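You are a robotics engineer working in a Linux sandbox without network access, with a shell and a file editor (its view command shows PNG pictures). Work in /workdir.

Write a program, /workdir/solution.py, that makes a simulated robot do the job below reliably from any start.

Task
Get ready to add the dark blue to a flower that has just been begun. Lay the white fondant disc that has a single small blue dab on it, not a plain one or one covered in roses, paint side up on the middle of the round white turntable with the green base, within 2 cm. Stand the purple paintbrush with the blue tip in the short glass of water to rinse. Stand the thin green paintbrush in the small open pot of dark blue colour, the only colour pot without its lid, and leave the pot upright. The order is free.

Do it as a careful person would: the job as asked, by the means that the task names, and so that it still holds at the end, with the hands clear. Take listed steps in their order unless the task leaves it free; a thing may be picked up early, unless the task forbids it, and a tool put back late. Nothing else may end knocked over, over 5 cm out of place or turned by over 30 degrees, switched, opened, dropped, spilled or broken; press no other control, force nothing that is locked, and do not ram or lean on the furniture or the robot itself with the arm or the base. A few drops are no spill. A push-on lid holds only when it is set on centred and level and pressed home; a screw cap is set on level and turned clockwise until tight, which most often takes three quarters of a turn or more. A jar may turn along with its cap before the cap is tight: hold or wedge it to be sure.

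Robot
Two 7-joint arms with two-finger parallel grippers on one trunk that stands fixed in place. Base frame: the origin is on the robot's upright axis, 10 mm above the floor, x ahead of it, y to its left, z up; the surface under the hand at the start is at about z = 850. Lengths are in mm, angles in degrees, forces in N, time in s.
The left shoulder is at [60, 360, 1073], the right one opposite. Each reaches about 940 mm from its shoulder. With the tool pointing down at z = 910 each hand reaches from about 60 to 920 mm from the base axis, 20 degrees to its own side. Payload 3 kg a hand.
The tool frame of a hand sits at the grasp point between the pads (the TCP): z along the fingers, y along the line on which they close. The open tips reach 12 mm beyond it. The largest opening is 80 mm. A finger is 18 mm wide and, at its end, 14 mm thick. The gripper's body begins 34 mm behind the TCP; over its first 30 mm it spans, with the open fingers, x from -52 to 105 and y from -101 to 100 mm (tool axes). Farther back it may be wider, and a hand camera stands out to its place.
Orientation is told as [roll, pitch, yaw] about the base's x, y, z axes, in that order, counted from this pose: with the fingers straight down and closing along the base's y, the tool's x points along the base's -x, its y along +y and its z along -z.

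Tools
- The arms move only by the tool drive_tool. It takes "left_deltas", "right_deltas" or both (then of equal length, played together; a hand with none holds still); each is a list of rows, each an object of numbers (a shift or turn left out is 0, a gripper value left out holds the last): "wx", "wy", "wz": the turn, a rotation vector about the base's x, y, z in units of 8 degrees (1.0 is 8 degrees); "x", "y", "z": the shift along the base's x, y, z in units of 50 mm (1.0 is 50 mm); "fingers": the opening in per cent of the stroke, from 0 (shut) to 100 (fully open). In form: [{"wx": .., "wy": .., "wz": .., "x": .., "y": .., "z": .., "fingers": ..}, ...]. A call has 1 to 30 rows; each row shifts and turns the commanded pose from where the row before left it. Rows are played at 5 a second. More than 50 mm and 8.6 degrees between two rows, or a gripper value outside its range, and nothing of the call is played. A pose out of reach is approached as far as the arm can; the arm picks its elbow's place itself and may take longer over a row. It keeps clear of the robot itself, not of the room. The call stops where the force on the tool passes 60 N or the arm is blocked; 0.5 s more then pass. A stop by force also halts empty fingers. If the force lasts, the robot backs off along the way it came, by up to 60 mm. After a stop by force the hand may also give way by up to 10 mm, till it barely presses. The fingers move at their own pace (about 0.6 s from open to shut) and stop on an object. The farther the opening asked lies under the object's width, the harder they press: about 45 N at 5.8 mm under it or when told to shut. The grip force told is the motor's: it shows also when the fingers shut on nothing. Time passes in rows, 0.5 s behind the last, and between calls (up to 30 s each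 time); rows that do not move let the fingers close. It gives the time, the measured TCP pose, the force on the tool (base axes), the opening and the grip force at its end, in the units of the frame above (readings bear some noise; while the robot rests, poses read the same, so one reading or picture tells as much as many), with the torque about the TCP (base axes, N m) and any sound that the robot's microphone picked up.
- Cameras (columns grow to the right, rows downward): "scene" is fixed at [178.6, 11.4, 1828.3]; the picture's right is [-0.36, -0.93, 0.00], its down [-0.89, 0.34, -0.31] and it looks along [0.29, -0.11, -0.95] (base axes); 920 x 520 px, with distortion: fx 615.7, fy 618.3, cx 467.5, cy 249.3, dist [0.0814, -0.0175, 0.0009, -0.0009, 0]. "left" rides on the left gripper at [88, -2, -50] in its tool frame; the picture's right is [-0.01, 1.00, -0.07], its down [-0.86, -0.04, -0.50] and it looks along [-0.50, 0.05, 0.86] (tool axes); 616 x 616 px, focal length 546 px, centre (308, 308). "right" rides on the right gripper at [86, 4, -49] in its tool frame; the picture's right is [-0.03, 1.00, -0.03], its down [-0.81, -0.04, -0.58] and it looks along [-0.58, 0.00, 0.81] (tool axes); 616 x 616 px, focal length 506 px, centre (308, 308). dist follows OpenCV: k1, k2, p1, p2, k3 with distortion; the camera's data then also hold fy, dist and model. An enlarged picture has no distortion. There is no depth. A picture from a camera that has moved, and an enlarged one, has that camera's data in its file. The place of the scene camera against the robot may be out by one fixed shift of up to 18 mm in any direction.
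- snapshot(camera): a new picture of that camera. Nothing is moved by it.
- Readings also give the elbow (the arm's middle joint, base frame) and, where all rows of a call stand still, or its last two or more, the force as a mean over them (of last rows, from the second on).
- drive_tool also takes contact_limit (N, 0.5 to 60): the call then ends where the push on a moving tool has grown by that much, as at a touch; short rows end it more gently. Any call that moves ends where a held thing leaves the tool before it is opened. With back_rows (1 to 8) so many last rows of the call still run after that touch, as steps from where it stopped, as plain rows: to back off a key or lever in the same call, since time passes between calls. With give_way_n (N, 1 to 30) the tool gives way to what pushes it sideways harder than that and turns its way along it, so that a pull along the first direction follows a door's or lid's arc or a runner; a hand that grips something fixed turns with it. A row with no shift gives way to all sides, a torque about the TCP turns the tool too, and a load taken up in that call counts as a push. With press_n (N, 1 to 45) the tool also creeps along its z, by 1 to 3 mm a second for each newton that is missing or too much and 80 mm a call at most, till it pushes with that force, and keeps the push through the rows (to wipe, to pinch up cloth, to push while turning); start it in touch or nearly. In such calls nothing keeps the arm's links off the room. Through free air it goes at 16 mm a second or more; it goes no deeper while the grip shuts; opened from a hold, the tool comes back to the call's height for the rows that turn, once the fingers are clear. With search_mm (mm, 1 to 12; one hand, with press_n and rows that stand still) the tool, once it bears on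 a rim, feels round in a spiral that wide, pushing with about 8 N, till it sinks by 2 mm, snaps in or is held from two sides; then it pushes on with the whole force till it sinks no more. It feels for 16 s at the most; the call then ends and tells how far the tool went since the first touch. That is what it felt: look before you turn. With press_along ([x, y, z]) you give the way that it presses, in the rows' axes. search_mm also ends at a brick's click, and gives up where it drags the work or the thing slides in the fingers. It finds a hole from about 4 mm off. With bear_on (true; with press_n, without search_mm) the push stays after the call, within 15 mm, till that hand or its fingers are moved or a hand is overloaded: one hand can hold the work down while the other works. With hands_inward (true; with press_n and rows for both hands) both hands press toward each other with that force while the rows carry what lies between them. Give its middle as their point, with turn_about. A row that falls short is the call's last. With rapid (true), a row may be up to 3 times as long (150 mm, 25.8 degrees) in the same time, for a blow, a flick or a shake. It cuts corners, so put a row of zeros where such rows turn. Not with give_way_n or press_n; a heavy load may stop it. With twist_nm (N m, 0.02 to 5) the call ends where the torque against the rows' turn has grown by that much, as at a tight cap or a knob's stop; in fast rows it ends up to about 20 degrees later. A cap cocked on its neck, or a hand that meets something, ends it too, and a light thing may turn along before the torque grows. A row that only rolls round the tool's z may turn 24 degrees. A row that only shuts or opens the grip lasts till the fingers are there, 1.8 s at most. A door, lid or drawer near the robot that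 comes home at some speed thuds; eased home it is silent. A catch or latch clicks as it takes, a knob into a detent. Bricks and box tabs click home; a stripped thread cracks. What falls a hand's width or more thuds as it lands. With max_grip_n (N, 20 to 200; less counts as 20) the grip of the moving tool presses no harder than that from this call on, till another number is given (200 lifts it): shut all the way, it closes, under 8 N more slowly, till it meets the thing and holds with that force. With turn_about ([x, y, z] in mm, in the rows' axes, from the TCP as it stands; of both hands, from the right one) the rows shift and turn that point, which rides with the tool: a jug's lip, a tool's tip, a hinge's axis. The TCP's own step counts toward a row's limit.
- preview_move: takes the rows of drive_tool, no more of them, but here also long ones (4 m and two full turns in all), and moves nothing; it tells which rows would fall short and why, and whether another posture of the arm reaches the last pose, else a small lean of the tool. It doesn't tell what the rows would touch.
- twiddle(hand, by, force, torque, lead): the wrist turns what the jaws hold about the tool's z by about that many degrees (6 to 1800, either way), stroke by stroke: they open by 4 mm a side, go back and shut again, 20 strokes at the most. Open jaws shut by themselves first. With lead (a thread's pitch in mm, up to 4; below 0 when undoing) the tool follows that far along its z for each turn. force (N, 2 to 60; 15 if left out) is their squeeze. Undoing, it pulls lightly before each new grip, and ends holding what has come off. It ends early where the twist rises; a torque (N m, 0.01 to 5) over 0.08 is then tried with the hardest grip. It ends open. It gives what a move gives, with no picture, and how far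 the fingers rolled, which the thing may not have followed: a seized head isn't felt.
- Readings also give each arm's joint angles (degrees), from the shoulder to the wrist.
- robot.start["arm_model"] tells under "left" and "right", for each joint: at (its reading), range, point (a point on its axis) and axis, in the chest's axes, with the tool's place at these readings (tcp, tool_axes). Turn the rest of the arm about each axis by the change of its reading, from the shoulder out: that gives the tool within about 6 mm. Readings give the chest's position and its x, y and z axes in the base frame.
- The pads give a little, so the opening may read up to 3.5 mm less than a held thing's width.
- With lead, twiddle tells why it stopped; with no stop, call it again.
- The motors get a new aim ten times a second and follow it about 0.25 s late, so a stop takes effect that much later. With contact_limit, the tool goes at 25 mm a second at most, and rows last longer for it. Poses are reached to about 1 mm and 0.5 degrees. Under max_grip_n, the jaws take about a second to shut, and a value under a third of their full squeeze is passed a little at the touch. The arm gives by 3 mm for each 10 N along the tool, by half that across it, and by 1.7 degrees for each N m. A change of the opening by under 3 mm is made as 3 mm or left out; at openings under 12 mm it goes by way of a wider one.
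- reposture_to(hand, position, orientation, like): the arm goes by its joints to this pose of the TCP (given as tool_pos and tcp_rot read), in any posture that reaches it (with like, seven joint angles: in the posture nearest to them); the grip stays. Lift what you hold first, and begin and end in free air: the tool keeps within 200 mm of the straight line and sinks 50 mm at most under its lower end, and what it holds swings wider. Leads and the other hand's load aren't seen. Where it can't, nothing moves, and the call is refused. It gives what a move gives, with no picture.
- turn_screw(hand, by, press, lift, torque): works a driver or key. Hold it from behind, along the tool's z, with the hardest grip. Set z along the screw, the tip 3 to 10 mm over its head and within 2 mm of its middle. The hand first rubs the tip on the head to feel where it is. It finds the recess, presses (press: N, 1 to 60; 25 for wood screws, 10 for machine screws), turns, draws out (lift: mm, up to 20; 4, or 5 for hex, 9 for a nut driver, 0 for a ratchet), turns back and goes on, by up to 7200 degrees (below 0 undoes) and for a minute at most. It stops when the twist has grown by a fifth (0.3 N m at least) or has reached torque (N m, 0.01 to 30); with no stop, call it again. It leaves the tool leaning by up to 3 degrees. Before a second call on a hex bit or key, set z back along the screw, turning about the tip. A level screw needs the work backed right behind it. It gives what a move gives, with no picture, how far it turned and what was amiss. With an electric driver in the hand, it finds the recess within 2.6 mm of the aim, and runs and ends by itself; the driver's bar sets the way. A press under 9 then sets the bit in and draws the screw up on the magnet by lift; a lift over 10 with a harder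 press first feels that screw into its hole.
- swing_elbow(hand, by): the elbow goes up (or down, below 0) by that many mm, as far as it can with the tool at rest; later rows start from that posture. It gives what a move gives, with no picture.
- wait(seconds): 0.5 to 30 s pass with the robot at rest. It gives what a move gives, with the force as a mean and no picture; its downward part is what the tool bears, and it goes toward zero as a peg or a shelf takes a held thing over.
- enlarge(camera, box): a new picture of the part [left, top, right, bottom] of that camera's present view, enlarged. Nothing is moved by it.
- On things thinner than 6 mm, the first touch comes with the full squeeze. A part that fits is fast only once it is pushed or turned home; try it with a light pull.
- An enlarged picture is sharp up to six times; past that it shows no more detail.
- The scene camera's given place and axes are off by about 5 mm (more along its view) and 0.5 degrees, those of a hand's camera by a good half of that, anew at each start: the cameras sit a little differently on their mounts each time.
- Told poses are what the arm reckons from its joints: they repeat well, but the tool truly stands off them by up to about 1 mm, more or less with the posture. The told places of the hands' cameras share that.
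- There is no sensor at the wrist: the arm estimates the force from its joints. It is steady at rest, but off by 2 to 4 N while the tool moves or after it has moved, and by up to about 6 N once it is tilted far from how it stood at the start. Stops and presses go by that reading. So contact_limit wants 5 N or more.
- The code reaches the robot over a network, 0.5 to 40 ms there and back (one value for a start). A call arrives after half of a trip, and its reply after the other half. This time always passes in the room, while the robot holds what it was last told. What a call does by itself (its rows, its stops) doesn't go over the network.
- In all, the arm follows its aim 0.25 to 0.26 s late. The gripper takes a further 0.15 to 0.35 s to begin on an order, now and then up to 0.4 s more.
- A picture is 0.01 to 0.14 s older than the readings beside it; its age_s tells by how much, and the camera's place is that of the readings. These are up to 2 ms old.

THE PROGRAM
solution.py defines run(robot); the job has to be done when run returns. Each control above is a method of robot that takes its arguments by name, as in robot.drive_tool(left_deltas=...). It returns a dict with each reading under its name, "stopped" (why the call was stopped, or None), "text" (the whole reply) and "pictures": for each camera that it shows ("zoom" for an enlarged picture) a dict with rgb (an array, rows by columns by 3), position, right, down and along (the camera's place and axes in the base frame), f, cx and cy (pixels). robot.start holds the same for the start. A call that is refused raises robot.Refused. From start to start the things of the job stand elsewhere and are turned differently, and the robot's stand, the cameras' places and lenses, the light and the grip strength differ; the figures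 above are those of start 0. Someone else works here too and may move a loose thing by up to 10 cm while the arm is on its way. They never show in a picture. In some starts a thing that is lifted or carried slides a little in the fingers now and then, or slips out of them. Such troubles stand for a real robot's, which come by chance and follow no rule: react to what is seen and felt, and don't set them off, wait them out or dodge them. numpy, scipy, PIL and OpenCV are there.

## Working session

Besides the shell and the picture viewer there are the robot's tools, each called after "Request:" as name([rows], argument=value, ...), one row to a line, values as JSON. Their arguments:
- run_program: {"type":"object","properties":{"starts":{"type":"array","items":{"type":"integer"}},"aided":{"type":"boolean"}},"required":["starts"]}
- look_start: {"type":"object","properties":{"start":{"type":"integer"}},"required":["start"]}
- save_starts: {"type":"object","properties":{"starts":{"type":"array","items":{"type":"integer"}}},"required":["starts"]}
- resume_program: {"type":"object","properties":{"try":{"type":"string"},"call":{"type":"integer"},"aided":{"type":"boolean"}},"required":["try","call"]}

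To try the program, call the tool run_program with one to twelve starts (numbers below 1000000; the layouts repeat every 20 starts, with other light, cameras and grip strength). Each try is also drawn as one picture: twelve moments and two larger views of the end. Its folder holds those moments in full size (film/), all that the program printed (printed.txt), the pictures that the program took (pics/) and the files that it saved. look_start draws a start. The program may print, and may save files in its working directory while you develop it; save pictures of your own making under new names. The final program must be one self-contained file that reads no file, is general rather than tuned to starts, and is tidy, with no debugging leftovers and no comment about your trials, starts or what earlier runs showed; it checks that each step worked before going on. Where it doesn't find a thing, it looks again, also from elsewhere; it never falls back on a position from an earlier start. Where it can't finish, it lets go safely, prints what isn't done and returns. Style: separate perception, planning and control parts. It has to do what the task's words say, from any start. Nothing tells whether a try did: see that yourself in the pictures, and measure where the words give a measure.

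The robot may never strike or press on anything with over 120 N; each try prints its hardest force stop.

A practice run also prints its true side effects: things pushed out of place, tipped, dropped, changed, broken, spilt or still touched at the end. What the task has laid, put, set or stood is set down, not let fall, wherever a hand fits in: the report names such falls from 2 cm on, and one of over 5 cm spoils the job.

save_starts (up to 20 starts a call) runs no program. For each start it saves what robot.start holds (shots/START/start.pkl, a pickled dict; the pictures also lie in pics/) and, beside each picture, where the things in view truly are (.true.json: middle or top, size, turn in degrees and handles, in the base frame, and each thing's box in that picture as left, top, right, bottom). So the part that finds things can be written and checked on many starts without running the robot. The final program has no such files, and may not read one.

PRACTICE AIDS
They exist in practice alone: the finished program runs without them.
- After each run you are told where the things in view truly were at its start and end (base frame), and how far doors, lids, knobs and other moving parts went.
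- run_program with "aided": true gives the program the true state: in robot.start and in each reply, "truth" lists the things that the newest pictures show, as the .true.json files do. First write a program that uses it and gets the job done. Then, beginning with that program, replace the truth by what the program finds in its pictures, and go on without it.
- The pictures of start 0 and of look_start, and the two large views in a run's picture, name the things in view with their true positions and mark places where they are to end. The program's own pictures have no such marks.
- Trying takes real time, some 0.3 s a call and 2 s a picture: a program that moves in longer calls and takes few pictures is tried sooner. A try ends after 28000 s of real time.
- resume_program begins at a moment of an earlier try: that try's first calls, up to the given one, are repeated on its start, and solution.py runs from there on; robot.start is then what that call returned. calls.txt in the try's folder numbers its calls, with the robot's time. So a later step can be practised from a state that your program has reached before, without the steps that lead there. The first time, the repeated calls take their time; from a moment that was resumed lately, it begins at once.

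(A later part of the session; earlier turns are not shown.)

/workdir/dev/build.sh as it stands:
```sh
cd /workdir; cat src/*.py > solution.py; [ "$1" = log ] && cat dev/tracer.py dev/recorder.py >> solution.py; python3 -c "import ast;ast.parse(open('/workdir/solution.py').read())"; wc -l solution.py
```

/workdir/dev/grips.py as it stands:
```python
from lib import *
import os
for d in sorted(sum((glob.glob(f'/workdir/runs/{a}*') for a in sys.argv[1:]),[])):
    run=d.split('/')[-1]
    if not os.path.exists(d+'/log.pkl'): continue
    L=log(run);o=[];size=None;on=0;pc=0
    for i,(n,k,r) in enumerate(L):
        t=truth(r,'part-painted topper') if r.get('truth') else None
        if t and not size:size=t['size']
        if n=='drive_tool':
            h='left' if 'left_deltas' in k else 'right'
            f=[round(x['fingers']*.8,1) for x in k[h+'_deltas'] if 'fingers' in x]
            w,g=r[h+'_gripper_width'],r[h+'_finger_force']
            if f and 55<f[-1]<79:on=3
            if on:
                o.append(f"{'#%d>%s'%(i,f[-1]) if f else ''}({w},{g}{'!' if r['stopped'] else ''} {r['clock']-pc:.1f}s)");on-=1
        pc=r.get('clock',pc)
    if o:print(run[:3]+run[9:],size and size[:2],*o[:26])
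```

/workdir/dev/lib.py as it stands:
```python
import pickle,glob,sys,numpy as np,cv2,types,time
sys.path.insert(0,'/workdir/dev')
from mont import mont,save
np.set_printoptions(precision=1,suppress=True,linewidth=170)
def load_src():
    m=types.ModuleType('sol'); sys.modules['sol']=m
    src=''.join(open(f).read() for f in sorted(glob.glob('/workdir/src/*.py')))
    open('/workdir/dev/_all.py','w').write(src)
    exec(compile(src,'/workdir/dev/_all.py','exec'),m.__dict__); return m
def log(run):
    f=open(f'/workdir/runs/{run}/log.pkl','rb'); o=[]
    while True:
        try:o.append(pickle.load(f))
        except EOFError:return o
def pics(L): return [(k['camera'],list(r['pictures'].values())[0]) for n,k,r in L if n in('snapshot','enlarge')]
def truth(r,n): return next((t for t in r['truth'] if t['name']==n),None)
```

```bash
cd /workdir/dev; python sm.py 027 | cut -c1-220 && python grips.py 027 | cut -c1-300; for s in 40 46 47; do echo == $s; head -22 ../runs/027_start$s/out.txt | cut -c1-150; done; cat tr.py
```

```text
027_start38 rel L36 tip14.8 z4.3 pt1 | disc 2 green 39 purple 39 pot 1mm 2deg grip 7.6 F 5
027_start40 rel L35 tip14.6 z3.5 pt1 | disc 3 green 34 purple 38 pot 4mm 1deg grip 25.0 F 5
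      dabbed disc: the dabbed disc is not under the hand
027_start41 [#40 and): the held thing left the tool; the comma] rel L36 tip15.0 z2.3 pt2 | disc 3 green 34 purple 39 pot 3mm -1deg grip 3.4 F 4
      dabbed disc: stopped in row 6 (right hand): the held thing left the tool; the commanded pose is now the measured one
027_start44 rel L36 tip14.8 z3.3 pt1 | disc 2 green 35 purple 39 pot 1mm -1deg grip 5.7 F 6
027_start45 [#37 and): the held thing left the tool; the comma] rel L36 tip14.8 z2.3 pt2 | disc 1 green 35 purple 39 pot 4mm 1deg grip 6.1 F 6
027_start46 rel L36 tip13.4 z5.3 pt1 | disc 1 green 35 purple 38 pot 4mm -1deg grip 5.5 F 6
      dabbed disc: the dabbed disc is not under the hand
027_start47 rel L36 tip15.4 z3.3 pt1 | disc 1 green 35 purple 38 pot 2mm -1deg grip 28.6 F 5
      dabbed disc: the dabbed disc has left the fingers
027_start48 rel L35 tip13.8 z3.5 pt0 | disc 1 green 35 purple 41 pot 1mm 0deg grip 20.0 F 7
027_start49 rel L36 tip14.8 z4.3 pt1 | disc 3 green 35 purple 39 pot 2mm -1deg grip 5.1 F 3
027_start50 rel L36 tip15.4 z3.3 pt1 | disc 1 green 38 purple 39 pot 2mm 3deg grip 6.1 F 6
027_start51 rel L36 tip15.7 z3.3 pt2 | disc 1 green 35 purple 38 pot 2mm -2deg grip 6.7 F 3
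027_start52 rel L36 tip15.7 z3.3 pt1 | disc 1 green 35 purple 39 pot 3mm -1deg grip 3.9 F 5
02738 [68.0, 70.0] #33>67.5(67.3,6.3! 1.3s) (67.3,6.7 0.7s) (67.3,6.8 1.7s)
02740 [68.0, 70.0] #43>67.5(67.8,0.0 1.1s) (67.8,0.0 0.7s) #45>80.0(79.7,0.2 1.0s) #46>65.5(65.9,0.5! 1.6s) (62.6,19.9 1.4s) (64.6,25.0 1.5s)
02741 [68.0, 70.0] #33>67.5(68.0,0.0 1.4s) (68.0,0.0 0.7s) #35>80.0(79.9,0.0 1.1s) #36>65.5(66.0,0.8 1.6s) (65.6,2.4 1.2s) (65.6,2.3 0.7s) #53>67.5(68.3,1.2 1.1s) (68.3,1.3 0.7s) #55>80.0(79.9,0.0 1.1s) #56>65.5(65.6,2.0! 1.7s) (66.0,2.8 0.8s) (66.0,2.8 0.7s)
02744 [68.0, 70.0] #33>67.5(68.0,0.0 1.2s) (68.0,0.0 0.7s) #35>80.0(79.9,0.0 1.2s) #36>65.5(64.9,5.5 1.1s) (64.9,5.7 0.7s) (64.6,4.0 1.8s)
02745 [68.0, 70.0] #33>67.5(67.8,0.1 1.2s) (67.8,0.1 0.7s) #35>80.0(79.9,0.4 1.1s) #36>65.5(65.6,5.9 0.9s) (65.6,5.8! 1.0s) (65.6,5.6 1.7s)
02746 [68.0, 70.0] #42>67.5(66.7,4.8! 1.6s) (66.7,4.7 0.7s) (66.7,5.1 1.7s)
02747 [68.0, 70.0] #33>67.5(64.7,28.6 1.0s) (67.8,0.5 1.2s) (67.8,0.8 0.7s) #37>65.5(65.3,4.9! 1.4s) (65.4,5.2 0.7s) (65.4,5.0 1.7s)
02748 [68.0, 70.0] #33>67.5(61.6,20.0 1.4s) (67.8,0.0 0.7s) (67.8,0.1 0.8s) #37>65.5(65.8,0.5 5.6s) (65.8,0.5 0.7s) #39>80.0(79.6,0.0 1.0s) #40>64.3(63.6,4.6! 1.5s) (63.6,5.0 0.8s) (63.6,4.7 1.7s)
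02749 [68.0, 70.0] #33>67.5(66.1,4.6 1.1s) (66.1,4.9 0.8s) (66.1,4.6 1.7s)
02750 [68.0, 70.0] #33>67.5(66.2,4.7 0.9s) (66.5,6.0 0.7s) (66.5,5.4 1.8s)
02751 [68.0, 70.0] #33>67.5(67.2,0.1! 1.8s) (67.2,1.1 0.7s) #35>80.0(80.0,0.0 1.1s) #36>65.5(65.2,6.1! 1.2s) (65.2,6.5 0.7s) (65.2,6.4 1.8s)
02752 [68.0, 70.0] #34>67.5(66.2,3.2 1.1s) (66.2,3.5 0.7s) (65.9,2.8 1.7s)
== 40
  #21 39.0 survey() -> None
  #23 58.9 locate(dabbed disc) -> dabbed disc[546.0, 40.2, 854.2] s1.30
  #23 58.9 choose_grasp(dabbed disc[54) -> Choice(0.13,right,P[546.0, 40.2, 862.2] tilt0 yaw-138,True)
  #27   ring dabbed disc ([-2.4, 5.3], 0.24)
  #27 68.9 offset_in_sight RAISED the dabbed disc is not under the hand
dabbed disc: the dabbed disc is not under the hand
  #33 76.6 locate(dabbed disc) -> dabbed disc[577.3, -7.1, 854.2] s1.30
  #33 76.6 choose_grasp(dabbed disc[57) -> Choice(0.14,right,P[577.3, -7.1, 862.2] tilt0 yaw174,True)
  #36   ring dabbed disc ([0.2, -0.8], 0.96)
  #36 81.3 offset_in_sight(dabbed disc[57) -> [0.2, -0.8, 0.0]
  #38   ring dabbed disc ([0.7, 0.2], 0.75)
  #38 84.1 offset_in_sight(dabbed disc[57) -> [0.7, 0.2, 0.0]
  #42   ring dabbed disc ([0.4, 0.2], 0.77)
  #42 89.0 offset_in_sight(dabbed disc[57) -> [0.4, 0.2, 0.0]
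  #50 98.2 grip_disc(dabbed disc[-0) -> [dabbed disc[-0.5, -0.0, 8.5] s1.30,None]
  #51 99.9 choose_delivery() -> Choice(0.06,right,P[472.2, -320.8, 912.7] tilt0 yaw174,True)
  #53   ring turntable ([1.2, -1.0], 0.98)
  #53 105.1 check_rim(turntable[471.) -> None
  #55   ring turntable ([1.1, -0.9], 1.0)
  #55 106.6 check_rim(turntable[471.) -> None
  #59 112.9 let_go(dabbed disc[47) -> None
  #62 118.2 locate(turntable) -> turntable[472.0, -321.3, 900.2] s1.30
== 46
  #21 39.8 survey() -> None
  #23 58.3 locate(dabbed disc) -> dabbed disc[511.1, 113.6, 871.2] s1.43
  #23 58.3 choose_grasp(dabbed disc[51) -> Choice(0.00,right,P[511.1, 113.6, 879.2] tilt0 yaw-0,True)
  #26   ring dabbed disc ([-1.8, 1.6], 0.33)
  #26 62.6 offset_in_sight RAISED the dabbed disc is not under the hand
dabbed disc: the dabbed disc is not under the hand
  #32 71.3 locate(dabbed disc) -> dabbed disc[480.4, 22.6, 871.2] s1.43
  #32 71.3 choose_grasp(dabbed disc[48) -> Choice(0.01,right,P[480.4, 22.6, 879.2] tilt0 yaw102,True)
  #35   ring dabbed disc ([-0.7, -0.4], 0.97)
  #35 78.0 offset_in_sight(dabbed disc[48) -> [-0.7, -0.4, 0.0]
  #37   ring dabbed disc ([0.5, -0.6], 0.94)
  #37 80.7 offset_in_sight(dabbed disc[47) -> [0.5, -0.6, 0.0]
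  #41   ring dabbed disc ([0.2, -0.2], 0.91)
  #41 85.7 offset_in_sight(dabbed disc[48) -> [0.2, -0.2, 0.0]
  #43 88.0 grip_disc(dabbed disc[0.) -> [dabbed disc[0.6, 0.0, 8.3] s1.43,None]
  #44 89.7 choose_delivery() -> Choice(0.00,right,P[563.3, -228.4, 929.5] tilt0 yaw102,True)
  #46   ring turntable ([0.6, -1.3], 1.0)
  #46 94.5 check_rim(turntable[563.) -> None
  #48   ring turntable ([0.7, -1.6], 0.85)
  #48 96.0 check_rim(turntable[563.) -> None
  #52 102.8 let_go(dabbed disc[56) -> None
  #55 107.3 locate(turntable) -> turntable[563.4, -228.8, 917.2] s1.43
== 47
  #21 39.0 survey() -> None
  #23 58.1 locate(dabbed disc) -> dabbed disc[498.3, 47.3, 865.8] s1.38
  #23 58.1 choose_grasp(dabbed disc[49) -> Choice(0.10,right,P[498.3, 47.3, 873.8] tilt0 yaw60,True)
  #26   ring dabbed disc ([-0.4, -0.4], 0.97)
  #26 63.4 offset_in_sight(dabbed disc[49) -> [-0.4, -0.4, 0.0]
  #28   ring dabbed disc ([-0.1, -0.1], 0.89)
  #28 66.1 offset_in_sight(dabbed disc[49) -> [-0.1, -0.1, 0.0]
  #32   ring dabbed disc ([1.3, 0.0], 0.63)
  #32 72.2 offset_in_sight(dabbed disc[49) -> [1.3, 0.0, 0.0]
  #38 78.3 grip_disc(dabbed disc[-0) -> [dabbed disc[-0.8, -0.0, 7.5] s1.38,None]
  #39 80.0 choose_delivery() -> Choice(0.10,right,P[464.2, -347.1, 923.3] tilt0 yaw60,True)
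  #41   ring turntable ([-0.7, -2.6], 0.94)
  #41 86.4 check_rim(turntable[464.) -> None
  #43   ring turntable ([-1.0, -2.6], 1.0)
  #43 88.0 check_rim(turntable[464.) -> None
dabbed disc: the dabbed disc has left the fingers
  #47 94.1 locate(turntable) -> turntable[464.6, -347.4, 911.8] s1.38
  #47 94.1 is_done(dabbed disc) -> True
  #49 98.8 locate(purple brush) -> purple brush[664.8, -155.0, 865.5] way[-0.51, 0.86, -0.0] s1.38
  #49 98.8 choose_grasp(purple brush[6) -> Choice(1.35,right,P[685.4, -189.5, 876.7] tilt30 yaw-59,True)
  #52 107.0 offset_in_sight(purple brush[6) -> [-0.1, -0.1, -0.0]
  #54 109.7 offset_in_sight(purple brush[6) -> [0.1, 0.1, -0.0]
from cal import *
run,a,b=sys.argv[1],int(sys.argv[2]),int(sys.argv[3]); names=sys.argv[4:] or ['green liner brush','gel colour pot']
L=log(run)
for i in range(a,min(b+1,len(L))):
    n,k,r=L[i]
    h='left' if 'left_deltas' in k else 'right' if 'right_deltas' in k else None
    s=f'{i} {n[:5]} '
    if h: s+=f"{h[0]} t{r['clock']} p{r[h+'_tool_pos']} F{r[h+'_contact_force']} w{r[h+'_gripper_width']} g{r[h+'_finger_force']} {'STOP' if r['stopped'] else ''}"
    for nm in names:
        t=truth(r,nm) if r.get('truth') else None
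        if t: s+=f" | {nm[:5]} {t['centre']} {t.get('foot_top_z')} y{t.get('yaw')} t{t.get('tilt')}"
    print(s)
```

```bash
cd /workdir/dev && python tr.py 027_start47 39 47 'part-painted topper' | cut -c1-200; python tr.py 027_start41 38 43 'part-painted topper' | cut -c1-200;  python tr.py 027_start50 35 46 'part-painted topper' 'turntable plate' | cut -c1-230; cat ../src/35_checks.py
```

```text
39 drive r t80.0 p[498.0, 46.4, 893.0] F[-0.5, -0.1, -0.1] w65.4 g5.0  | part- [498.0, 48.0, 883.0] [881.0, 885.0] y6.0 t0
40 drive r t86.4 p[464.5, -345.8, 949.1] F[0.1, 0.6, -0.2] w65.4 g4.8  | part- [465.0, -345.0, 939.0] [937.0, 941.0] y6.0 t0
41 snaps  | part- [465.0, -345.0, 939.0] [937.0, 941.0] y6.0 t0
42 drive r t88.0 p[464.7, -346.7, 937.2] F[-0.1, 0.7, -0.6] w65.4 g4.4  | part- [465.0, -346.0, 927.0] [925.0, 929.0] y6.0 t0
43 snaps  | part- [465.0, -346.0, 927.0] [925.0, 929.0] y6.0 t0
44 drive r t89.9 p[464.4, -347.7, 927.7] F[0.0, 0.1, 1.9] w64.2 g0.1  | part- [465.0, -348.0, 913.0] [911.0, 915.0] y2.0 t0
45 drive r t91.8 p[463.7, -347.9, 976.2] F[0.0, -0.4, -0.2] w64.2 g0.0  | part- [465.0, -348.0, 913.0] [911.0, 915.0] y2.0 t0
46 drive r t94.1 p[470.6, -338.1, 1099.8] F[-0.2, 1.3, 0.3] w64.2 g0.2  | part- [465.0, -348.0, 913.0] [911.0, 915.0] y2.0 t0
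47 snaps  | part- [465.0, -348.0, 913.0] [911.0, 915.0] y2.0 t0
38 drive r t76.6 p[526.6, 24.0, 863.9] F[0.1, 0.4, 1.7] w65.6 g2.3  | part- [528.0, 25.0, 854.0] [852.0, 856.0] y60.0 t0
39 drive r t78.3 p[526.7, 23.7, 883.4] F[-0.8, 0.9, -3.0] w65.6 g2.7  | part- [528.0, 25.0, 874.0] [871.0, 876.0] y60.0 t0
40 drive r t79.8 p[524.1, 10.2, 935.7] F[0.2, 1.6, -0.4] w64.9 g0.1 STOP | part- [538.0, 27.0, 854.0] [852.0, 856.0] y70.0 t0
41 drive r t81.3 p[523.7, 10.1, 966.0] F[1.3, 0.3, -1.6] w64.9 g0.0  | part- [538.0, 27.0, 854.0] [852.0, 856.0] y70.0 t0
42 drive r t84.1 p[528.5, 10.6, 1045.7] F[-1.0, 0.7, 0.0] w64.9 g0.0  | part- [538.0, 27.0, 854.0] [852.0, 856.0] y70.0 t0
43 snaps  | part- [538.0, 27.0, 854.0] [852.0, 856.0] y70.0 t0
35 drive r t74.1 p[454.1, -67.4, 884.4] F[0.7, 0.0, -0.9] w66.5 g5.4  | part- [454.0, -68.0, 874.0] [872.0, 876.0] y154.0 t0 | turnt [467.0, -324.0, 897.0] None yNone tNone
36 drive r t78.0 p[469.3, -323.1, 939.9] F[0.2, 0.5, -0.1] w66.5 g6.1  | part- [469.0, -323.0, 930.0] [927.0, 932.0] y154.0 t0 | turnt [467.0, -324.0, 897.0] None yNone tNone
37 snaps  | part- [469.0, -323.0, 930.0] [927.0, 932.0] y154.0 t0 | turnt [467.0, -324.0, 897.0] None yNone tNone
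38 drive r t79.6 p[469.6, -323.0, 929.5] F[-0.1, 0.4, 0.5] w66.5 g5.7  | part- [470.0, -323.0, 920.0] [917.0, 922.0] y154.0 t0 | turnt [467.0, -324.0, 897.0] None yNone tNone
39 snaps  | part- [470.0, -323.0, 920.0] [917.0, 922.0] y154.0 t0 | turnt [467.0, -324.0, 897.0] None yNone tNone
40 drive r t81.8 p[468.6, -323.6, 919.3] F[0.1, -0.2, 1.4] w66.5 g6.1  | part- [469.0, -324.0, 909.0] [907.0, 911.0] y154.0 t0 | turnt [467.0, -324.0, 897.0] None yNone tNone
41 drive r t84.5 p[468.6, -323.6, 915.6] F[0.1, -1.2, 3.4] w66.5 g5.6 STOP | part- [469.0, -324.0, 905.0] [903.0, 908.0] y154.0 t0 | turnt [467.0, -324.0, 897.0] None yNone tNone
42 drive r t85.2 p[468.6, -323.6, 915.6] F[-0.1, -1.2, 3.1] w66.5 g6.1  | part- [469.0, -324.0, 905.0] [903.0, 908.0] y154.0 t0 | turnt [467.0, -324.0, 897.0] None yNone tNone
43 drive r t86.1 p[468.6, -323.6, 915.6] F[0.2, -1.8, 2.3] w79.9 g0.0  | part- [468.0, -324.0, 905.0] [903.0, 907.0] y151.0 t0 | turnt [467.0, -324.0, 897.0] None yNone tNone
44 drive r t88.4 p[468.8, -322.7, 971.5] F[-1.3, -0.2, -1.8] w79.9 g0.0  | part- [468.0, -324.0, 905.0] [903.0, 907.0] y151.0 t0 | turnt [467.0, -324.0, 897.0] None yNone tNone
45 drive r t90.8 p[461.6, -322.5, 1098.5] F[0.1, 0.5, -0.2] w79.9 g0.0  | part- [468.0, -324.0, 905.0] [903.0, 907.0] y151.0 t0 | turnt [467.0, -324.0, 897.0] None yNone tNone
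46 snaps  | part- [468.0, -324.0, 905.0] [903.0, 907.0] y151.0 t0 | turnt [467.0, -324.0, 897.0] None yNone tNone

# =============================================================================
# Perception: checks at close range
# =============================================================================

@dataclass
class Trace:
    """How far beyond its expected place a brush's collar shows, and how long its ferrule, if that is in view."""
    slide: float
    ferrule: float = None


class BrushStrip:
    """A hand's view of a brush between or just beyond its own fingers, straightened along that brush."""

    ALONG = np.arange(-115, 55, 0.25)
    ASIDE = np.arange(-16, 16, 0.1)
    LEAST_COLOUR = 0.08

    def __init__(self, view, brush):
        self.kind = brush.kind
        self.across = unit(np.cross(view.tool.axes[:, 2], brush.way))
        self.tint, seen = strip(view, view.tint, brush.collar, brush.way, self.across, self.ALONG, self.ASIDE)
        self.seen = seen[:, np.abs(self.ASIDE) < 7].all(1)
        colour = (self.tint @ heading(self.kind.hue)[:2]) * self.seen[:, None]
        core, flank = (ndimage.uniform_filter1d(colour, width, axis=1) for width in (60, 20))
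        ridge = core - (np.roll(flank, 55, 1) + np.roll(flank, -55, 1)) / 2
        self.column = np.argmax(np.sqrt(np.clip(ridge, 0, 1)).sum(0) * (np.abs(self.ASIDE) < 9))
        self.core, self.ridge = core[:, self.column], ridge[:, self.column]

    def offset(self):
        """How far to the side the handle shows: nothing if its place is out of sight, None if that is empty."""
        shows = self.ridge[self.seen & (self.ALONG < 0)] > self.LEAST_COLOUR
        if len(shows) < 40:
            return np.zeros(3)
        return self.ASIDE[self.column] * self.across if shows.mean() > 0.6 else None

    def step(self, profiles, rows, around, reach):
        """The place within reach where all the profiles rise most, if that is distinct and in view."""
        kernel = np.r_[np.ones(rows), -np.ones(rows)] / rows
        rise = np.min([np.convolve(profile, kernel, "same") for profile in profiles], 0)
        rise *= np.abs(self.ALONG - around) < reach
        row = rise.argmax()
        distinct = rise[row] > self.LEAST_COLOUR and rise[row - 1] and rise[row + 1]
        return self.ALONG[row] if distinct and self.seen[row - rows:row + 12].all() else None

    def trace(self, reach):
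        """The handle lets the background through, so its colour has to end both in itself and against its flanks."""
        collar = self.step([-self.core, -self.ridge], 16, 0, reach)
        if collar is None:
            return None
        bristles = (self.tint @ heading(self.kind.bristle_hue)[:2])[:, self.column - 5:self.column + 6].mean(1)
        root = self.step([bristles], 10, collar + self.kind.ferrule, 0.25 * self.kind.ferrule)
        return Trace(collar, None if root is None else root - collar)


def disc_offset(view, disc):
    """How far off the disc shows: nothing if its place is out of sight, None if that is empty."""
    ring = fit_ring(view, DISC, disc.centre, reach=5, least_seen=0.25)
    if not ring:
        return np.zeros(3)
    return ring.centre - disc.centre if ring.score > 0.6 else None


def find_standing_brush(views, kind, vessel):
    """The brush with its tip on the vessel's bottom and its shaft on the rim that two or more views agree on."""
    if len(views) < 2:
        return None
    shape = vessel.kind
    steps = np.linspace(-1, 1, 19) * (shape.girth + 6)
    tips = np.array([(x, y, shape.floor - shape.height) for x in steps for y in steps
                     if np.hypot(x, y) < shape.girth + 7])
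    rests = ring_points(np.zeros(3), shape.rest, 90)
    ways = unit(tips - rests).reshape(-1, 3)
    tips = vessel.centre + np.tile(tips, (len(rests), 1))
    length = kind.head + kind.handle
    handles = tips[:, None] - ways[:, None] * np.linspace(0.4 * length, length - 4, 12)[:, None]
    shares = []
    for view in views:
        size = int(15 / view.pixel_size(vessel.centre))
        colour = blurred(colour_strength(view.tint, kind.hue), 1)
        thin = cv2.morphologyEx(colour, cv2.MORPH_TOPHAT, np.ones((size, size), np.uint8))
        shown, seen = view.sample(blurred(np.float32((thin > 0.08) & (colour > 0.06)), 1), handles)
        shares.append((shown * seen).sum(1) / np.maximum(seen.sum(1), 8))
    share = np.sort(shares, 0)[-2]
    best = share.argmax()
    return Brush(kind, tips[best] - kind.head * ways[best], ways[best], share[best]) if share[best] > 0.6 else None
```

```bash
cd /workdir && cat src/30_find.py src/40_arm.py; sh dev/build.sh; python - <<'E'
import ast,re,collections
s=open('/workdir/solution.py').read()
t=ast.parse(s)
names=collections.Counter(re.findall(r'[A-Za-z_][A-Za-z_0-9]*',s))
defs=set()
for n in ast.walk(t):
    if isinstance(n,(ast.FunctionDef,ast.ClassDef)):defs.add(n.name)
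    if isinstance(n,ast.Name) and isinstance(n.ctx,ast.Store):defs.add(n.id)
    if isinstance(n,ast.Attribute) and isinstance(n.ctx,ast.Store):defs.add(n.attr)
    if isinstance(n,ast.arg):defs.add(n.arg)
    if isinstance(n,ast.alias):defs.add(n.asname or n.name)
print('once:',[d for d in defs if names[d]<2])
for f in ast.walk(t):
    if isinstance(f,ast.FunctionDef):
        loads={n.id for n in ast.walk(f) if isinstance(n,ast.Name) and isinstance(n.ctx,ast.Load)}
        st={n.id for n in ast.walk(f) if isinstance(n,ast.Name) and isinstance(n.ctx,ast.Store)}|{a.arg for a in f.args.args}
        u=st-loads-{'_','self','cls'}
        if u:print(f.name,u)
print('long lines',[(i+1,len(l)) for i,l in enumerate(s.split('\n')) if len(l)>120])
E
```

```text
# =============================================================================
# Perception: finding things
# =============================================================================

def colour_strength(tint, hue):
    """How strongly each pixel shows that hue."""
    along = tint[..., 0] * float(cos(hue)) + tint[..., 1] * float(sin(hue))
    aside = tint[..., 1] * float(cos(hue)) - tint[..., 0] * float(sin(hue))
    return along - np.abs(aside)


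def best_peaks(score, spacing, least, count):
    rows, columns = np.nonzero((score == ndimage.maximum_filter(score, spacing)) & (score > least))
    order = np.argsort(-score[rows, columns])[:count]
    return list(zip(rows[order], columns[order]))


def correlate(image, kernel):
    return cv2.filter2D(image.astype(np.float32), -1, kernel.astype(np.float32), borderType=cv2.BORDER_CONSTANT)


def ring_candidates(view, kind, table_z, count):
    """Places round which edges run in a circle of this kind's size, at this kind's height."""
    z = table_z + kind.height
    grid = view.footprint(z, 1.25)
    light, seen = view.sample(blurred(view.light, 0.8), grid.points(z))
    seen = shrunk(seen, 2)
    along_x, along_y = np.gradient(light - blurred(light, 4))
    slope = (along_x + 1j * along_y) * seen
    edges = slope ** 2 / (np.abs(slope) ** 2 + 0.02 ** 2)
    steps = np.arange(-int(kind.radius / grid.cell) - 6, int(kind.radius / grid.cell) + 7) * grid.cell
    spokes = steps[:, None] + 1j * steps
    ring = np.exp(-0.5 * ((np.abs(spokes) - kind.radius) / (0.6 + 0.015 * kind.radius)) ** 2)
    ring /= ring.sum()
    wanted = ring * np.exp(2j * np.angle(spokes))
    score = correlate(edges.real, wanted.real) + correlate(edges.imag, wanted.imag)
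    score /= np.maximum(correlate(seen, ring), 0.6)
    return [grid.place(*peak, z) for peak in best_peaks(score, 15, 0.1, count)]


def fit_ring(view, kind, centre, reach=3.0, least_seen=0.55):
    """The kind's circle near a guess.  Its score is the share of it, in view, that shows clearly."""
    step, band = 0.2, 6.0
    radii = np.arange(max(1.0, kind.radius - band - reach), kind.radius + band + reach, step)
    light, seen = view.sample(view.light, ring_points(centre, radii, 480))
    light = light.reshape(120, 4, -1).mean(1)
    seen = ndimage.minimum_filter1d(seen.reshape(120, 4, -1).all(1), 7, axis=1)
    sigma = max(0.3, 0.8 * view.pixel_size(centre)) / step
    if kind is GLASS:
        response = ndimage.gaussian_filter1d(light - light.mean(), max(sigma, 0.9 / step), axis=1, order=2)
    elif kind is POT:
        response = ndimage.gaussian_filter1d(np.exp(1.5 * light), sigma, axis=1, order=1)
        response *= np.where(radii < kind.radius + reach + 1, 1.0, 0.5)
    else:
        response = ndimage.gaussian_filter1d(light, sigma, axis=1, order=1)
        response = np.maximum(-response, 0.7 * response)
    usable = seen[:, np.abs(radii - kind.radius) < 1.5].all(1)
    if usable.mean() < least_seen:
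        return None
    response = (np.maximum(response, 0) * seen)[usable]
    response /= response.max(1, keepdims=True) + 1e-9
    spokes = heading((np.arange(120)[usable] + 0.375) * 3)[:, :2]

    def trace(circles):
        """Where each spoke meets each circle (shift in x, shift in y, radius)."""
        along = circles[..., :2] @ spokes.T
        aside = (circles[..., :2] ** 2).sum(-1, keepdims=True) - along ** 2
        return along + np.sqrt(np.maximum(circles[..., 2:] ** 2 - aside, 0))

    tolerance = 1.8 if kind.radius > 30 else 1.0
    shifts = np.arange(-reach, reach + 0.1, 0.5)
    circles = np.array(list(itertools.product(shifts, shifts, kind.radius * np.linspace(0.95, 1.05, 9))))
    columns = np.clip(np.rint((trace(circles) - radii[0]) / step).astype(int), 0, len(radii) - 1)
    votes = ndimage.gaussian_filter1d(response ** 2, 0.4 * tolerance / step, axis=1)
    circle = circles[votes[np.arange(len(spokes)), columns].sum(1).argmax()]
    near = response * (np.abs(radii - trace(circle)[:, None]) < tolerance)
    edge, clear = radii[near.argmax(1)], near.max(1) > 0.9
    circle = optimize.least_squares(lambda c: np.r_[(trace(c) - edge)[clear], 2 * (c[2] - kind.radius)], circle).x
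    return Round(kind, centre + [circle[0], circle[1], 0], clear.mean())


def surface(view, centre, radii):
    """The usual tint of a round patch, and how mottled it is."""
    grid = Grid.around(centre, radii[1] + 6, 1.0)
    points = grid.points(centre[2])
    tint, seen = view.sample(view.tint, points)
    light = view.sample(view.light, points)[0]
    inside = shrunk(seen, 3) & (radii[0] <= level_gap(points, centre)) & (level_gap(points, centre) < radii[1])
    if inside.sum() < 50:
        return np.zeros(2), np.inf
    return np.median(tint[inside], 0), np.median(np.abs(blurred(light, 1.5) - blurred(light, 4))[inside])


def clear_rings(view, kind, table_z, count):
    rings = [fit_ring(view, kind, centre) for centre in ring_candidates(view, kind, table_z, count)]
    return [ring for ring in rings if ring and ring.score > 0.6]


def find_turntables(view, table_z):
    return [ring for ring in clear_rings(view, TURNTABLE, table_z, 3)
            if surface(view, ring.centre, (42, 72))[1] < 0.012]


def find_glasses(view, table_z):
    """Dark rims with bluish water under them."""
    found = []
    for ring in clear_rings(view, GLASS, table_z, 4):
        red, blue = surface(view, ring.centre - 0.45 * GLASS.height * UP, (0, 25))[0]
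        if 0.015 < blue - red < 0.25 and ring.score > 0.68:
            found.append(ring)
    return found


def has_single_dab(view, centre):
    """Whether the disc there bears one small blue spot and no other colour."""
    grid = Grid.around(centre, DISC.radius, 0.5)
    points = grid.points(centre[2])
    tint, seen = view.sample(view.tint, points)
    inside = seen & (level_gap(points, centre) < DISC.radius - 3)
    tint = (tint - np.median(tint[inside], 0)) * inside[..., None]
    labels, _ = ndimage.label(colour_strength(tint, BLUE) > 0.2)
    dab = np.bincount(labels.ravel(), minlength=2)[1:].max() * grid.cell ** 2
    coloured = (np.linalg.norm(tint, axis=2) > 0.3).sum() * grid.cell ** 2
    return 25 < dab < 170 and coloured < 1.3 * dab + 15


def find_discs(view, table_z):
    """Smooth white discs lying at that height, the dabbed one and others."""
    found = []
    for ring in clear_rings(view, DISC, table_z, 8):
        (red, blue), mottle = surface(view, ring.centre, (0, 26))
        if mottle < 0.013 and -0.01 < red - blue < 0.2:
            found.append(ring if has_single_dab(view, ring.centre) else replace(ring, kind=PLAIN_DISC))
    return found


def holds_dark_colour(view, pot):
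    light, seen = view.sample(view.light, ring_points(pot.centre, np.r_[np.sqrt(np.arange(8, 140, 12)), POT.radius + 1]))
    return seen.mean() > 0.6 and np.median(light[:, -1]) - np.percentile(light[:, :-1], 20) > 1.2


def find_pots(view, table_z):
    """Near-black spots in a white ring."""
    z = table_z + POT.height
    grid = view.footprint(z, 1.25)
    light, seen = view.sample(view.light, grid.points(z - 6))
    spot = cv2.getStructuringElement(cv2.MORPH_ELLIPSE, (29, 29))
    hollow = blurred(cv2.morphologyEx(light, cv2.MORPH_BLACKHAT, spot) * seen, 5)
    pots = [fit_ring(view, POT, grid.place(*peak, z), reach=7) for peak in best_peaks(hollow, 21, 0.5, 5)]
    pots = [fit_ring(view, POT, pot.centre, reach=1) for pot in pots if pot]
    return [pot for pot in pots if pot and pot.score > 0.73 and holds_dark_colour(view, pot)]


def strip(view, image, origin, way, across, along, aside):
    """The image straightened along a line: rows run along it, columns across."""
    return view.sample(image, origin + along[:, None, None] * way + aside[:, None] * across)


def read_brush(view, kind, middle, way):
    """The brush that lies near a level line, if there is one, with the end that bears the bristles."""
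    along, aside = np.arange(-130, 130, 0.5), np.arange(-9, 9.1, 0.5)
    core, flank = np.abs(aside) < 2.6, np.abs(aside) > 5.4
    for _ in range(3):
        across = np.cross(UP, way)
        tint, seen = strip(view, view.tint, middle, way, across, along, aside)
        tint = tint - ndimage.uniform_filter1d(np.median(tint[:, flank], 1, keepdims=True), 15, axis=0)
        colour = np.maximum(colour_strength(tint, kind.hue), 0) * seen
        profile = colour[:, core].mean(1)
        least = max(0.06, 0.45 * np.percentile(profile, 75))
        runs, count = ndimage.label(ndimage.binary_closing(ndimage.median_filter(profile, 5) > least, np.ones(20)))
        if not count:
            return None
        handle = runs == 1 + np.bincount(runs)[1:].argmax()
        ends = along[handle][[0, -1]]
        if np.ptp(ends) < 30:
            return None
        weights = colour[handle] ** 2 + 1e-9
        slope, offset = np.polyfit(along[handle], weights @ aside / weights.sum(1), 1, w=profile[handle] + 1e-3)
        middle = middle + ends.mean() * way + (offset + slope * ends.mean()) * across
        way = unit(way + slope * across)
    hue = bearing(np.median(tint[handle][:, core], (0, 1)))
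    if abs(ends.mean()) > 15 or abs(np.ptp(ends) / kind.handle - 1) > 0.09 or abs(wrap(hue - kind.hue)) > 15:
        return None
    light = strip(view, view.light, middle, way, across, along, aside)[0]
    detail = np.abs(light - ndimage.gaussian_filter1d(light, 3, axis=1))[:, np.abs(aside) < 4].mean(1)
    bristle = ndimage.uniform_filter1d(colour_strength(tint, kind.bristle_hue), 8, axis=0)
    bristle = bristle[:, core].max(1) - np.maximum(bristle[:, flank].max(1), 0)
    signs = []
    for beyond in (ends[0] - along, along - ends[1]):
        ferrule, tuft = (4 < beyond) & (beyond < 22), np.abs(beyond - kind.head + 6) < 5
        if not seen[(0 < beyond) & (beyond < 6)][:, core].all():
            return None
        in_view = seen[tuft][:, core].all()
        signs.append(in_view * (min(bristle[tuft].max(), 0.3) + min(2 * detail[ferrule].mean(), 0.1)))
    if max(signs) < 0.09 or min(signs) < -0.06 or np.ptp(signs) < 0.06:
        return None
    way = way if signs[1] > signs[0] else -way
    return Brush(kind, middle + way * np.ptp(ends) / 2, way, min(1.0, np.ptp(signs) / 0.3))


def find_brushes(view, kind, table_z):
    """Brushes of that kind lying flat at that height."""
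    z = table_z + BRUSH_RADIUS
    grid = view.footprint(z, 1.0)
    tint, seen = view.sample(view.tint, grid.points(z))
    colour = blurred(colour_strength(tint, kind.hue), 1)
    thin = cv2.morphologyEx(colour, cv2.MORPH_TOPHAT, np.ones((15, 15), np.uint8))
    labels, _ = ndimage.label(seen & (thin > 0.12) & (colour > 0.08))
    areas = np.bincount(labels.ravel())[1:]
    found = []
    for label in 1 + np.argsort(-areas)[:min(8, (areas > 120).sum())]:
        points = grid.place(*np.nonzero(labels == label), z)
        spread, ways = np.linalg.eigh(np.cov(points.T))
        if spread[2] > 8 ** 2 and spread[1] < 6 ** 2:
            brush = read_brush(view, kind, points.mean(0), ways[:, 2])
            if brush and not any(brush.same_as(other, 10) for other in found):
                found.append(brush)
    return found


def find(view, kind, table_z):
    """All things of a kind in one view, the clearest first."""
    if isinstance(kind, BrushKind):
        found = find_brushes(view, kind, table_z)
    else:
        finders = {DISC: find_discs, PLAIN_DISC: find_discs, TURNTABLE: find_turntables,
                   GLASS: find_glasses, POT: find_pots}
        found = [thing for thing in finders[kind](view, table_z) if thing.kind is kind]
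    return sorted(found, key=lambda thing: -thing.score)


def find_in_all(views, kind, table_z):
    """All things of a kind in several views, each from its best view; the best attested first."""
    sightings = [(thing.score / np.sqrt(view.pixel_size(thing.centre)), thing)
                 for view in views for thing in find(view, kind, table_z)]
    groups = []
    for weight, thing in sorted(sightings, key=lambda sighting: -sighting[0]):
        group = next((group for group in groups if group.same_as(thing, 8)), None)
        if group:
            group.score += weight
        else:
            groups.append(replace(thing, score=weight))
    return sorted(groups, key=lambda thing: -thing.score)


def relief(views, table_z):
    """Points on whatever rises from the table, and points of bare table, by where views agree."""
    grid = replace(WORK_AREA, cell=2.0)
    heights = np.r_[0, 4, np.arange(8, 90, 3)]
    smooth = [blurred(view.light, 0.9) for view in views]
    agreement = []
    for height in heights:
        points = grid.points(table_z + height)
        total, squares, count = (np.zeros(grid.shape, np.float32) for _ in range(3))
        for view, image in zip(views, smooth):
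            light, seen = view.sample(image, points)
            seen = shrunk(seen, 3)
            detail = light - blurred(light, 2)
            detail *= seen / np.sqrt(blurred(detail ** 2, 3) + 0.008 ** 2)
            total, squares, count = total + detail, squares + detail ** 2, count + seen
        agreement.append(blurred(total ** 2 - squares, 3) / (blurred(count * (count - 1), 3) + 1.5))
    agreement = np.array(agreement)
    best, top = agreement.max(0), heights[agreement.argmax(0)]
    raised = shrunk((best > 0.45) & (best > agreement[:2].max(0) + 0.2), 1)
    bare = (blurred(agreement[0], 5) > 0.35) & ~raised
    sparse = np.zeros(grid.shape, bool)
    sparse[::3, ::3] = True
    tops = grid.place(*np.indices(grid.shape), table_z + ndimage.median_filter(top, 3))
    return tops[raised & sparse], grid.points(table_z)[bare & sparse]


# =============================================================================
# Planning
# =============================================================================

class Arm:
    """The kinematics of one arm, worked out for many poses at once with the elbow up."""

    FREE_JOINTS = [0, 1, 3, 4, 5, 6]
    LEAST_ELBOW_BEND = 38.0
    LEAST_WRIST_BEND = 12.0

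    def __init__(self, model, chest):
        self.at = np.array(model["at"])
        self.limits = np.array(model["range"])
        self.limits[3, 0] = self.LEAST_ELBOW_BEND
        self.limits[5, 0] = self.LEAST_WRIST_BEND
        self.points = chest.to_base(model["point"])
        self.directions = unit(np.array(model["axis"]) @ chest.axes.T)
        self.tool = chest @ Pose(np.array(model["tcp"]), np.array(model["tool_axes"]).T)
        self.shoulder = self.points[0]
        self.side = np.sign(self.shoulder[1])
        self.wrist_depth = -self.tool.to_local(self.points[5])[2]
        self.shoulder_sense = np.sign(self.directions[0, 2])
        self.roll_sense = -np.sign(self.directions[6] @ self.tool.axes[:, 2])

    def forward(self, joints):
        """Joint points, joint axes, tool origins and tool axes for rows of joint angles."""
        rotation = np.tile(np.eye(3), (len(joints), 1, 1))
        shift = np.zeros((len(joints), 3))
        points, directions = [], []
        for point, direction, angle in zip(self.points, self.directions, (joints - self.at).T):
            points.append(rotation @ point + shift)
            directions.append(rotation @ direction)
            rotation = rotation @ turn(angle[:, None] * direction)
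            shift = points[-1] - rotation @ point
        return (np.stack(points, 1), np.stack(directions, 1),
                rotation @ self.tool.origin + shift, rotation @ self.tool.axes)

    def swing(self, origins, axes):
        """The bearing of the wrist from the shoulder."""
        return bearing(origins - self.wrist_depth * axes[..., 2] - self.shoulder)

    def attitude(self, origins, axes):
        """Lean and yaw, with the yaw counted the way round that the last joint can turn."""
        lean, yaw = lean_and_yaw(axes)
        middle = self.swing(origins, axes) + self.roll_sense * self.limits[6].mean()
        return lean, middle + wrap(yaw - middle)

    def solve(self, poses):
        """For each pose the joint points and the least angle left to a limit (< 0: out of reach)."""
        origins = np.array([pose.origin for pose in poses])
        axes = np.array([pose.axes for pose in poses])
        swing = self.swing(origins, axes)
        joints = np.tile([0.0, 10.0, 0.0, 115.0, 0.0, 60.0, 0.0], (len(poses), 1))
        joints[:, 0] = self.shoulder_sense * swing
        joints[:, 6] = self.roll_sense * (self.attitude(origins, axes)[1] - swing)
        for _ in range(14):
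            points, directions, tcp, tool = self.forward(joints)
            miss = np.hstack([(origins - tcp) / 300, np.radians(turn_between(tool, axes))])
            rates = np.concatenate([np.cross(directions, tcp[:, None] - points) / 300, directions], 2)
            rates = rates[:, self.FREE_JOINTS]
            step = np.linalg.solve(rates @ rates.transpose(0, 2, 1) + 0.002 * np.eye(6), rates @ miss[..., None])
            step = np.degrees(step[..., 0])
            joints[:, self.FREE_JOINTS] += step / np.maximum(1, np.abs(step).max(1, keepdims=True) / 20)
        slack = np.minimum(joints - self.limits[:, 0], self.limits[:, 1] - joints).min(1)
        return points, np.where(np.linalg.norm(miss, axis=1) < 0.004, slack, -90.0)

    def between(self, start, end, fractions):
        """Poses on the way from start to end."""
        (lean0, yaw0), (lean1, yaw1) = (self.attitude(pose.origin, pose.axes) for pose in (start, end))
        return [Pose(start.origin + f * (end.origin - start.origin),
                     tool_axes(lean0 + f * (lean1 - lean0), yaw0 + f * (yaw1 - yaw0))) for f in fractions]

    def turning(self, start, end):
        """How far the tool turns, at most, on the way from start to end."""
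        (lean0, yaw0), (lean1, yaw1) = (self.attitude(pose.origin, pose.axes) for pose in (start, end))
        return np.linalg.norm(lean1 - lean0) + abs(yaw1 - yaw0)

1780 solution.py
once: ['__matmul__']
long lines [(434, 126), (589, 121), (963, 122), (1034, 123), (1038, 121), (1125, 125), (1207, 123), (1228, 124), (1317, 123)]
```

```bash
cd /workdir/dev && python tr.py 027_start40 46 57 'part-painted topper' | grep -v snaps | cut -c1-140; python tr.py 026_start10 36 47 'part-painted topper' | grep -v snaps | cut -c1-140; cd ..; for n in 434 589 963 1034 1038 1125 1207 1228 1317; do sed -n ${n}p solution.py; done
```

```text
46 drive r t93.4 p[578.6, -7.9, 862.5] F[-2.9, -2.8, -0.8] w65.9 g0.5 STOP | part- [577.0, -7.0, 853.0] [850.0, 855.0] y44.0 t0
47 drive r t94.8 p[578.6, -7.9, 862.5] F[-3.0, -2.3, -1.4] w62.6 g19.9  | part- [577.0, -7.0, 853.0] [850.0, 855.0] y44.0 t0
48 drive r t96.3 p[578.6, -7.9, 862.5] F[-2.8, -2.4, -1.6] w64.6 g25.0  | part- [577.0, -7.0, 853.0] [850.0, 855.0] y44.0 t0
49 drive r t97.5 p[578.6, -7.9, 862.5] F[-2.9, -2.5, -1.4] w66.2 g1.8  | part- [577.0, -7.0, 853.0] [850.0, 855.0] y44.0 t0
50 drive r t98.2 p[578.6, -7.9, 862.5] F[-2.8, -2.4, -1.5] w65.9 g2.4  | part- [577.0, -7.0, 853.0] [850.0, 855.0] y44.0 t0
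51 drive r t99.9 p[578.4, -7.8, 882.0] F[-1.7, -2.7, -3.8] w65.9 g2.3  | part- [577.0, -7.0, 872.0] [870.0, 874.0] y44.0 t0
52 drive r t105.1 p[473.0, -320.4, 938.5] F[0.5, -0.4, -1.8] w65.9 g2.9  | part- [471.0, -320.0, 929.0] [926.0, 931.0] y44.0 t0
54 drive r t106.6 p[472.1, -321.1, 927.3] F[-1.5, -1.2, 0.2] w65.9 g2.2  | part- [470.0, -320.0, 917.0] [915.0, 919.0] y44.0 t0
56 drive r t108.8 p[471.3, -320.8, 916.7] F[-0.7, -2.5, -0.5] w65.9 g2.6  | part- [470.0, -320.0, 907.0] [904.0, 909.0] y44.0 t0
57 drive r t111.0 p[472.0, -321.2, 912.6] F[1.1, -1.1, -0.9] w63.0 g20.7 STOP | part- [470.0, -320.0, 903.0] [900.0, 905.0] y44.0 t0
36 drive r t76.1 p[453.8, -66.9, 864.9] F[-0.4, -0.7, 3.5] w64.2 g33.9  | part- [453.0, -67.0, 855.0] [853.0, 857.0] y155.0 t0
37 drive r t76.7 p[453.3, -66.9, 864.9] F[-0.2, 0.0, 1.8] w65.7 g0.0 STOP | part- [453.0, -67.0, 855.0] [853.0, 857.0] y155.0 t0
38 drive r t77.9 p[453.3, -66.9, 865.0] F[0.6, -0.1, 1.7] w63.1 g28.7  | part- [453.0, -67.0, 855.0] [853.0, 858.0] y155.0 t0
39 drive r t79.4 p[453.4, -66.9, 865.1] F[0.7, 1.0, 0.3] w66.4 g2.0  | part- [453.0, -67.0, 855.0] [853.0, 857.0] y156.0 t0
40 drive r t80.1 p[453.4, -66.9, 865.1] F[0.7, 1.1, 0.3] w66.2 g3.5 STOP | part- [453.0, -67.0, 855.0] [853.0, 857.0] y156.0 t0
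41 drive r t81.8 p[453.2, -67.0, 885.0] F[0.3, -0.1, -1.9] w66.2 g3.7  | part- [453.0, -67.0, 875.0] [873.0, 877.0] y156.0 t0
42 drive r t85.7 p[466.4, -323.6, 940.6] F[1.1, 2.6, -0.8] w66.0 g2.4  | part- [465.0, -322.0, 929.0] [926.0, 931.0] y159.0 t0
44 drive r t87.3 p[466.7, -322.4, 928.2] F[-0.2, 0.7, 2.5] w66.0 g3.1  | part- [465.0, -321.0, 916.0] [914.0, 919.0] y159.0 t0
46 drive r t89.2 p[465.5, -323.3, 919.1] F[0.4, 1.0, 1.5] w66.0 g3.1  | part- [464.0, -321.0, 907.0] [905.0, 909.0] y159.0 t0
47 drive r t91.3 p[465.9, -323.0, 917.2] F[1.1, 1.3, 2.8] w66.0 g3.3 STOP | part- [464.0, -321.0, 905.0] [903.0, 907.0] y159.0 t0
        best = optimize.least_squares(misses, guess, loss="cauchy", f_scale=tolerance, x_scale=np.r_[10, spread], max_nfev=40)
    light, seen = view.sample(view.light, ring_points(pot.centre, np.r_[np.sqrt(np.arange(8, 140, 12)), POT.radius + 1]))
    return Pose(at_height(point - pad, support_z + FINGER_REACH * cos(pitch) + FINGER_HALF_WIDTH * abs(sin(pitch))), axes)
            wrists.append(as_balls(np.vstack([back, points[5] + hinge, points[5] - hinge, forearm]), (52, 52, 62, 62, 70)))
        outermost = np.maximum(np.abs(wrists[..., 1]) - WORK_AREA.y[1], wrists[..., 0] - WORK_AREA.x[1]) + wrists[..., 3]
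            places = [(from_tip, -1) for from_tip in range(66, 144, 11)] + [(from_tip, 1) for from_tip in range(32, 122, 11)]
        resting = [standing_brush(held.kind, vessel, towards, self.RESTING_LEAN, vessel.kind.rest) for towards in bearings]
            gaps = room_between(np.array([thing.balls() for thing in lying]) * [1, 1, 0, 1], as_balls(crowd * [1, 1, 0], 0))
        if np.linalg.norm(now.origin - way[-1].origin) > 3.5 or np.linalg.norm(turn_between(now.axes, way[-1].axes)) > 2.5:
```

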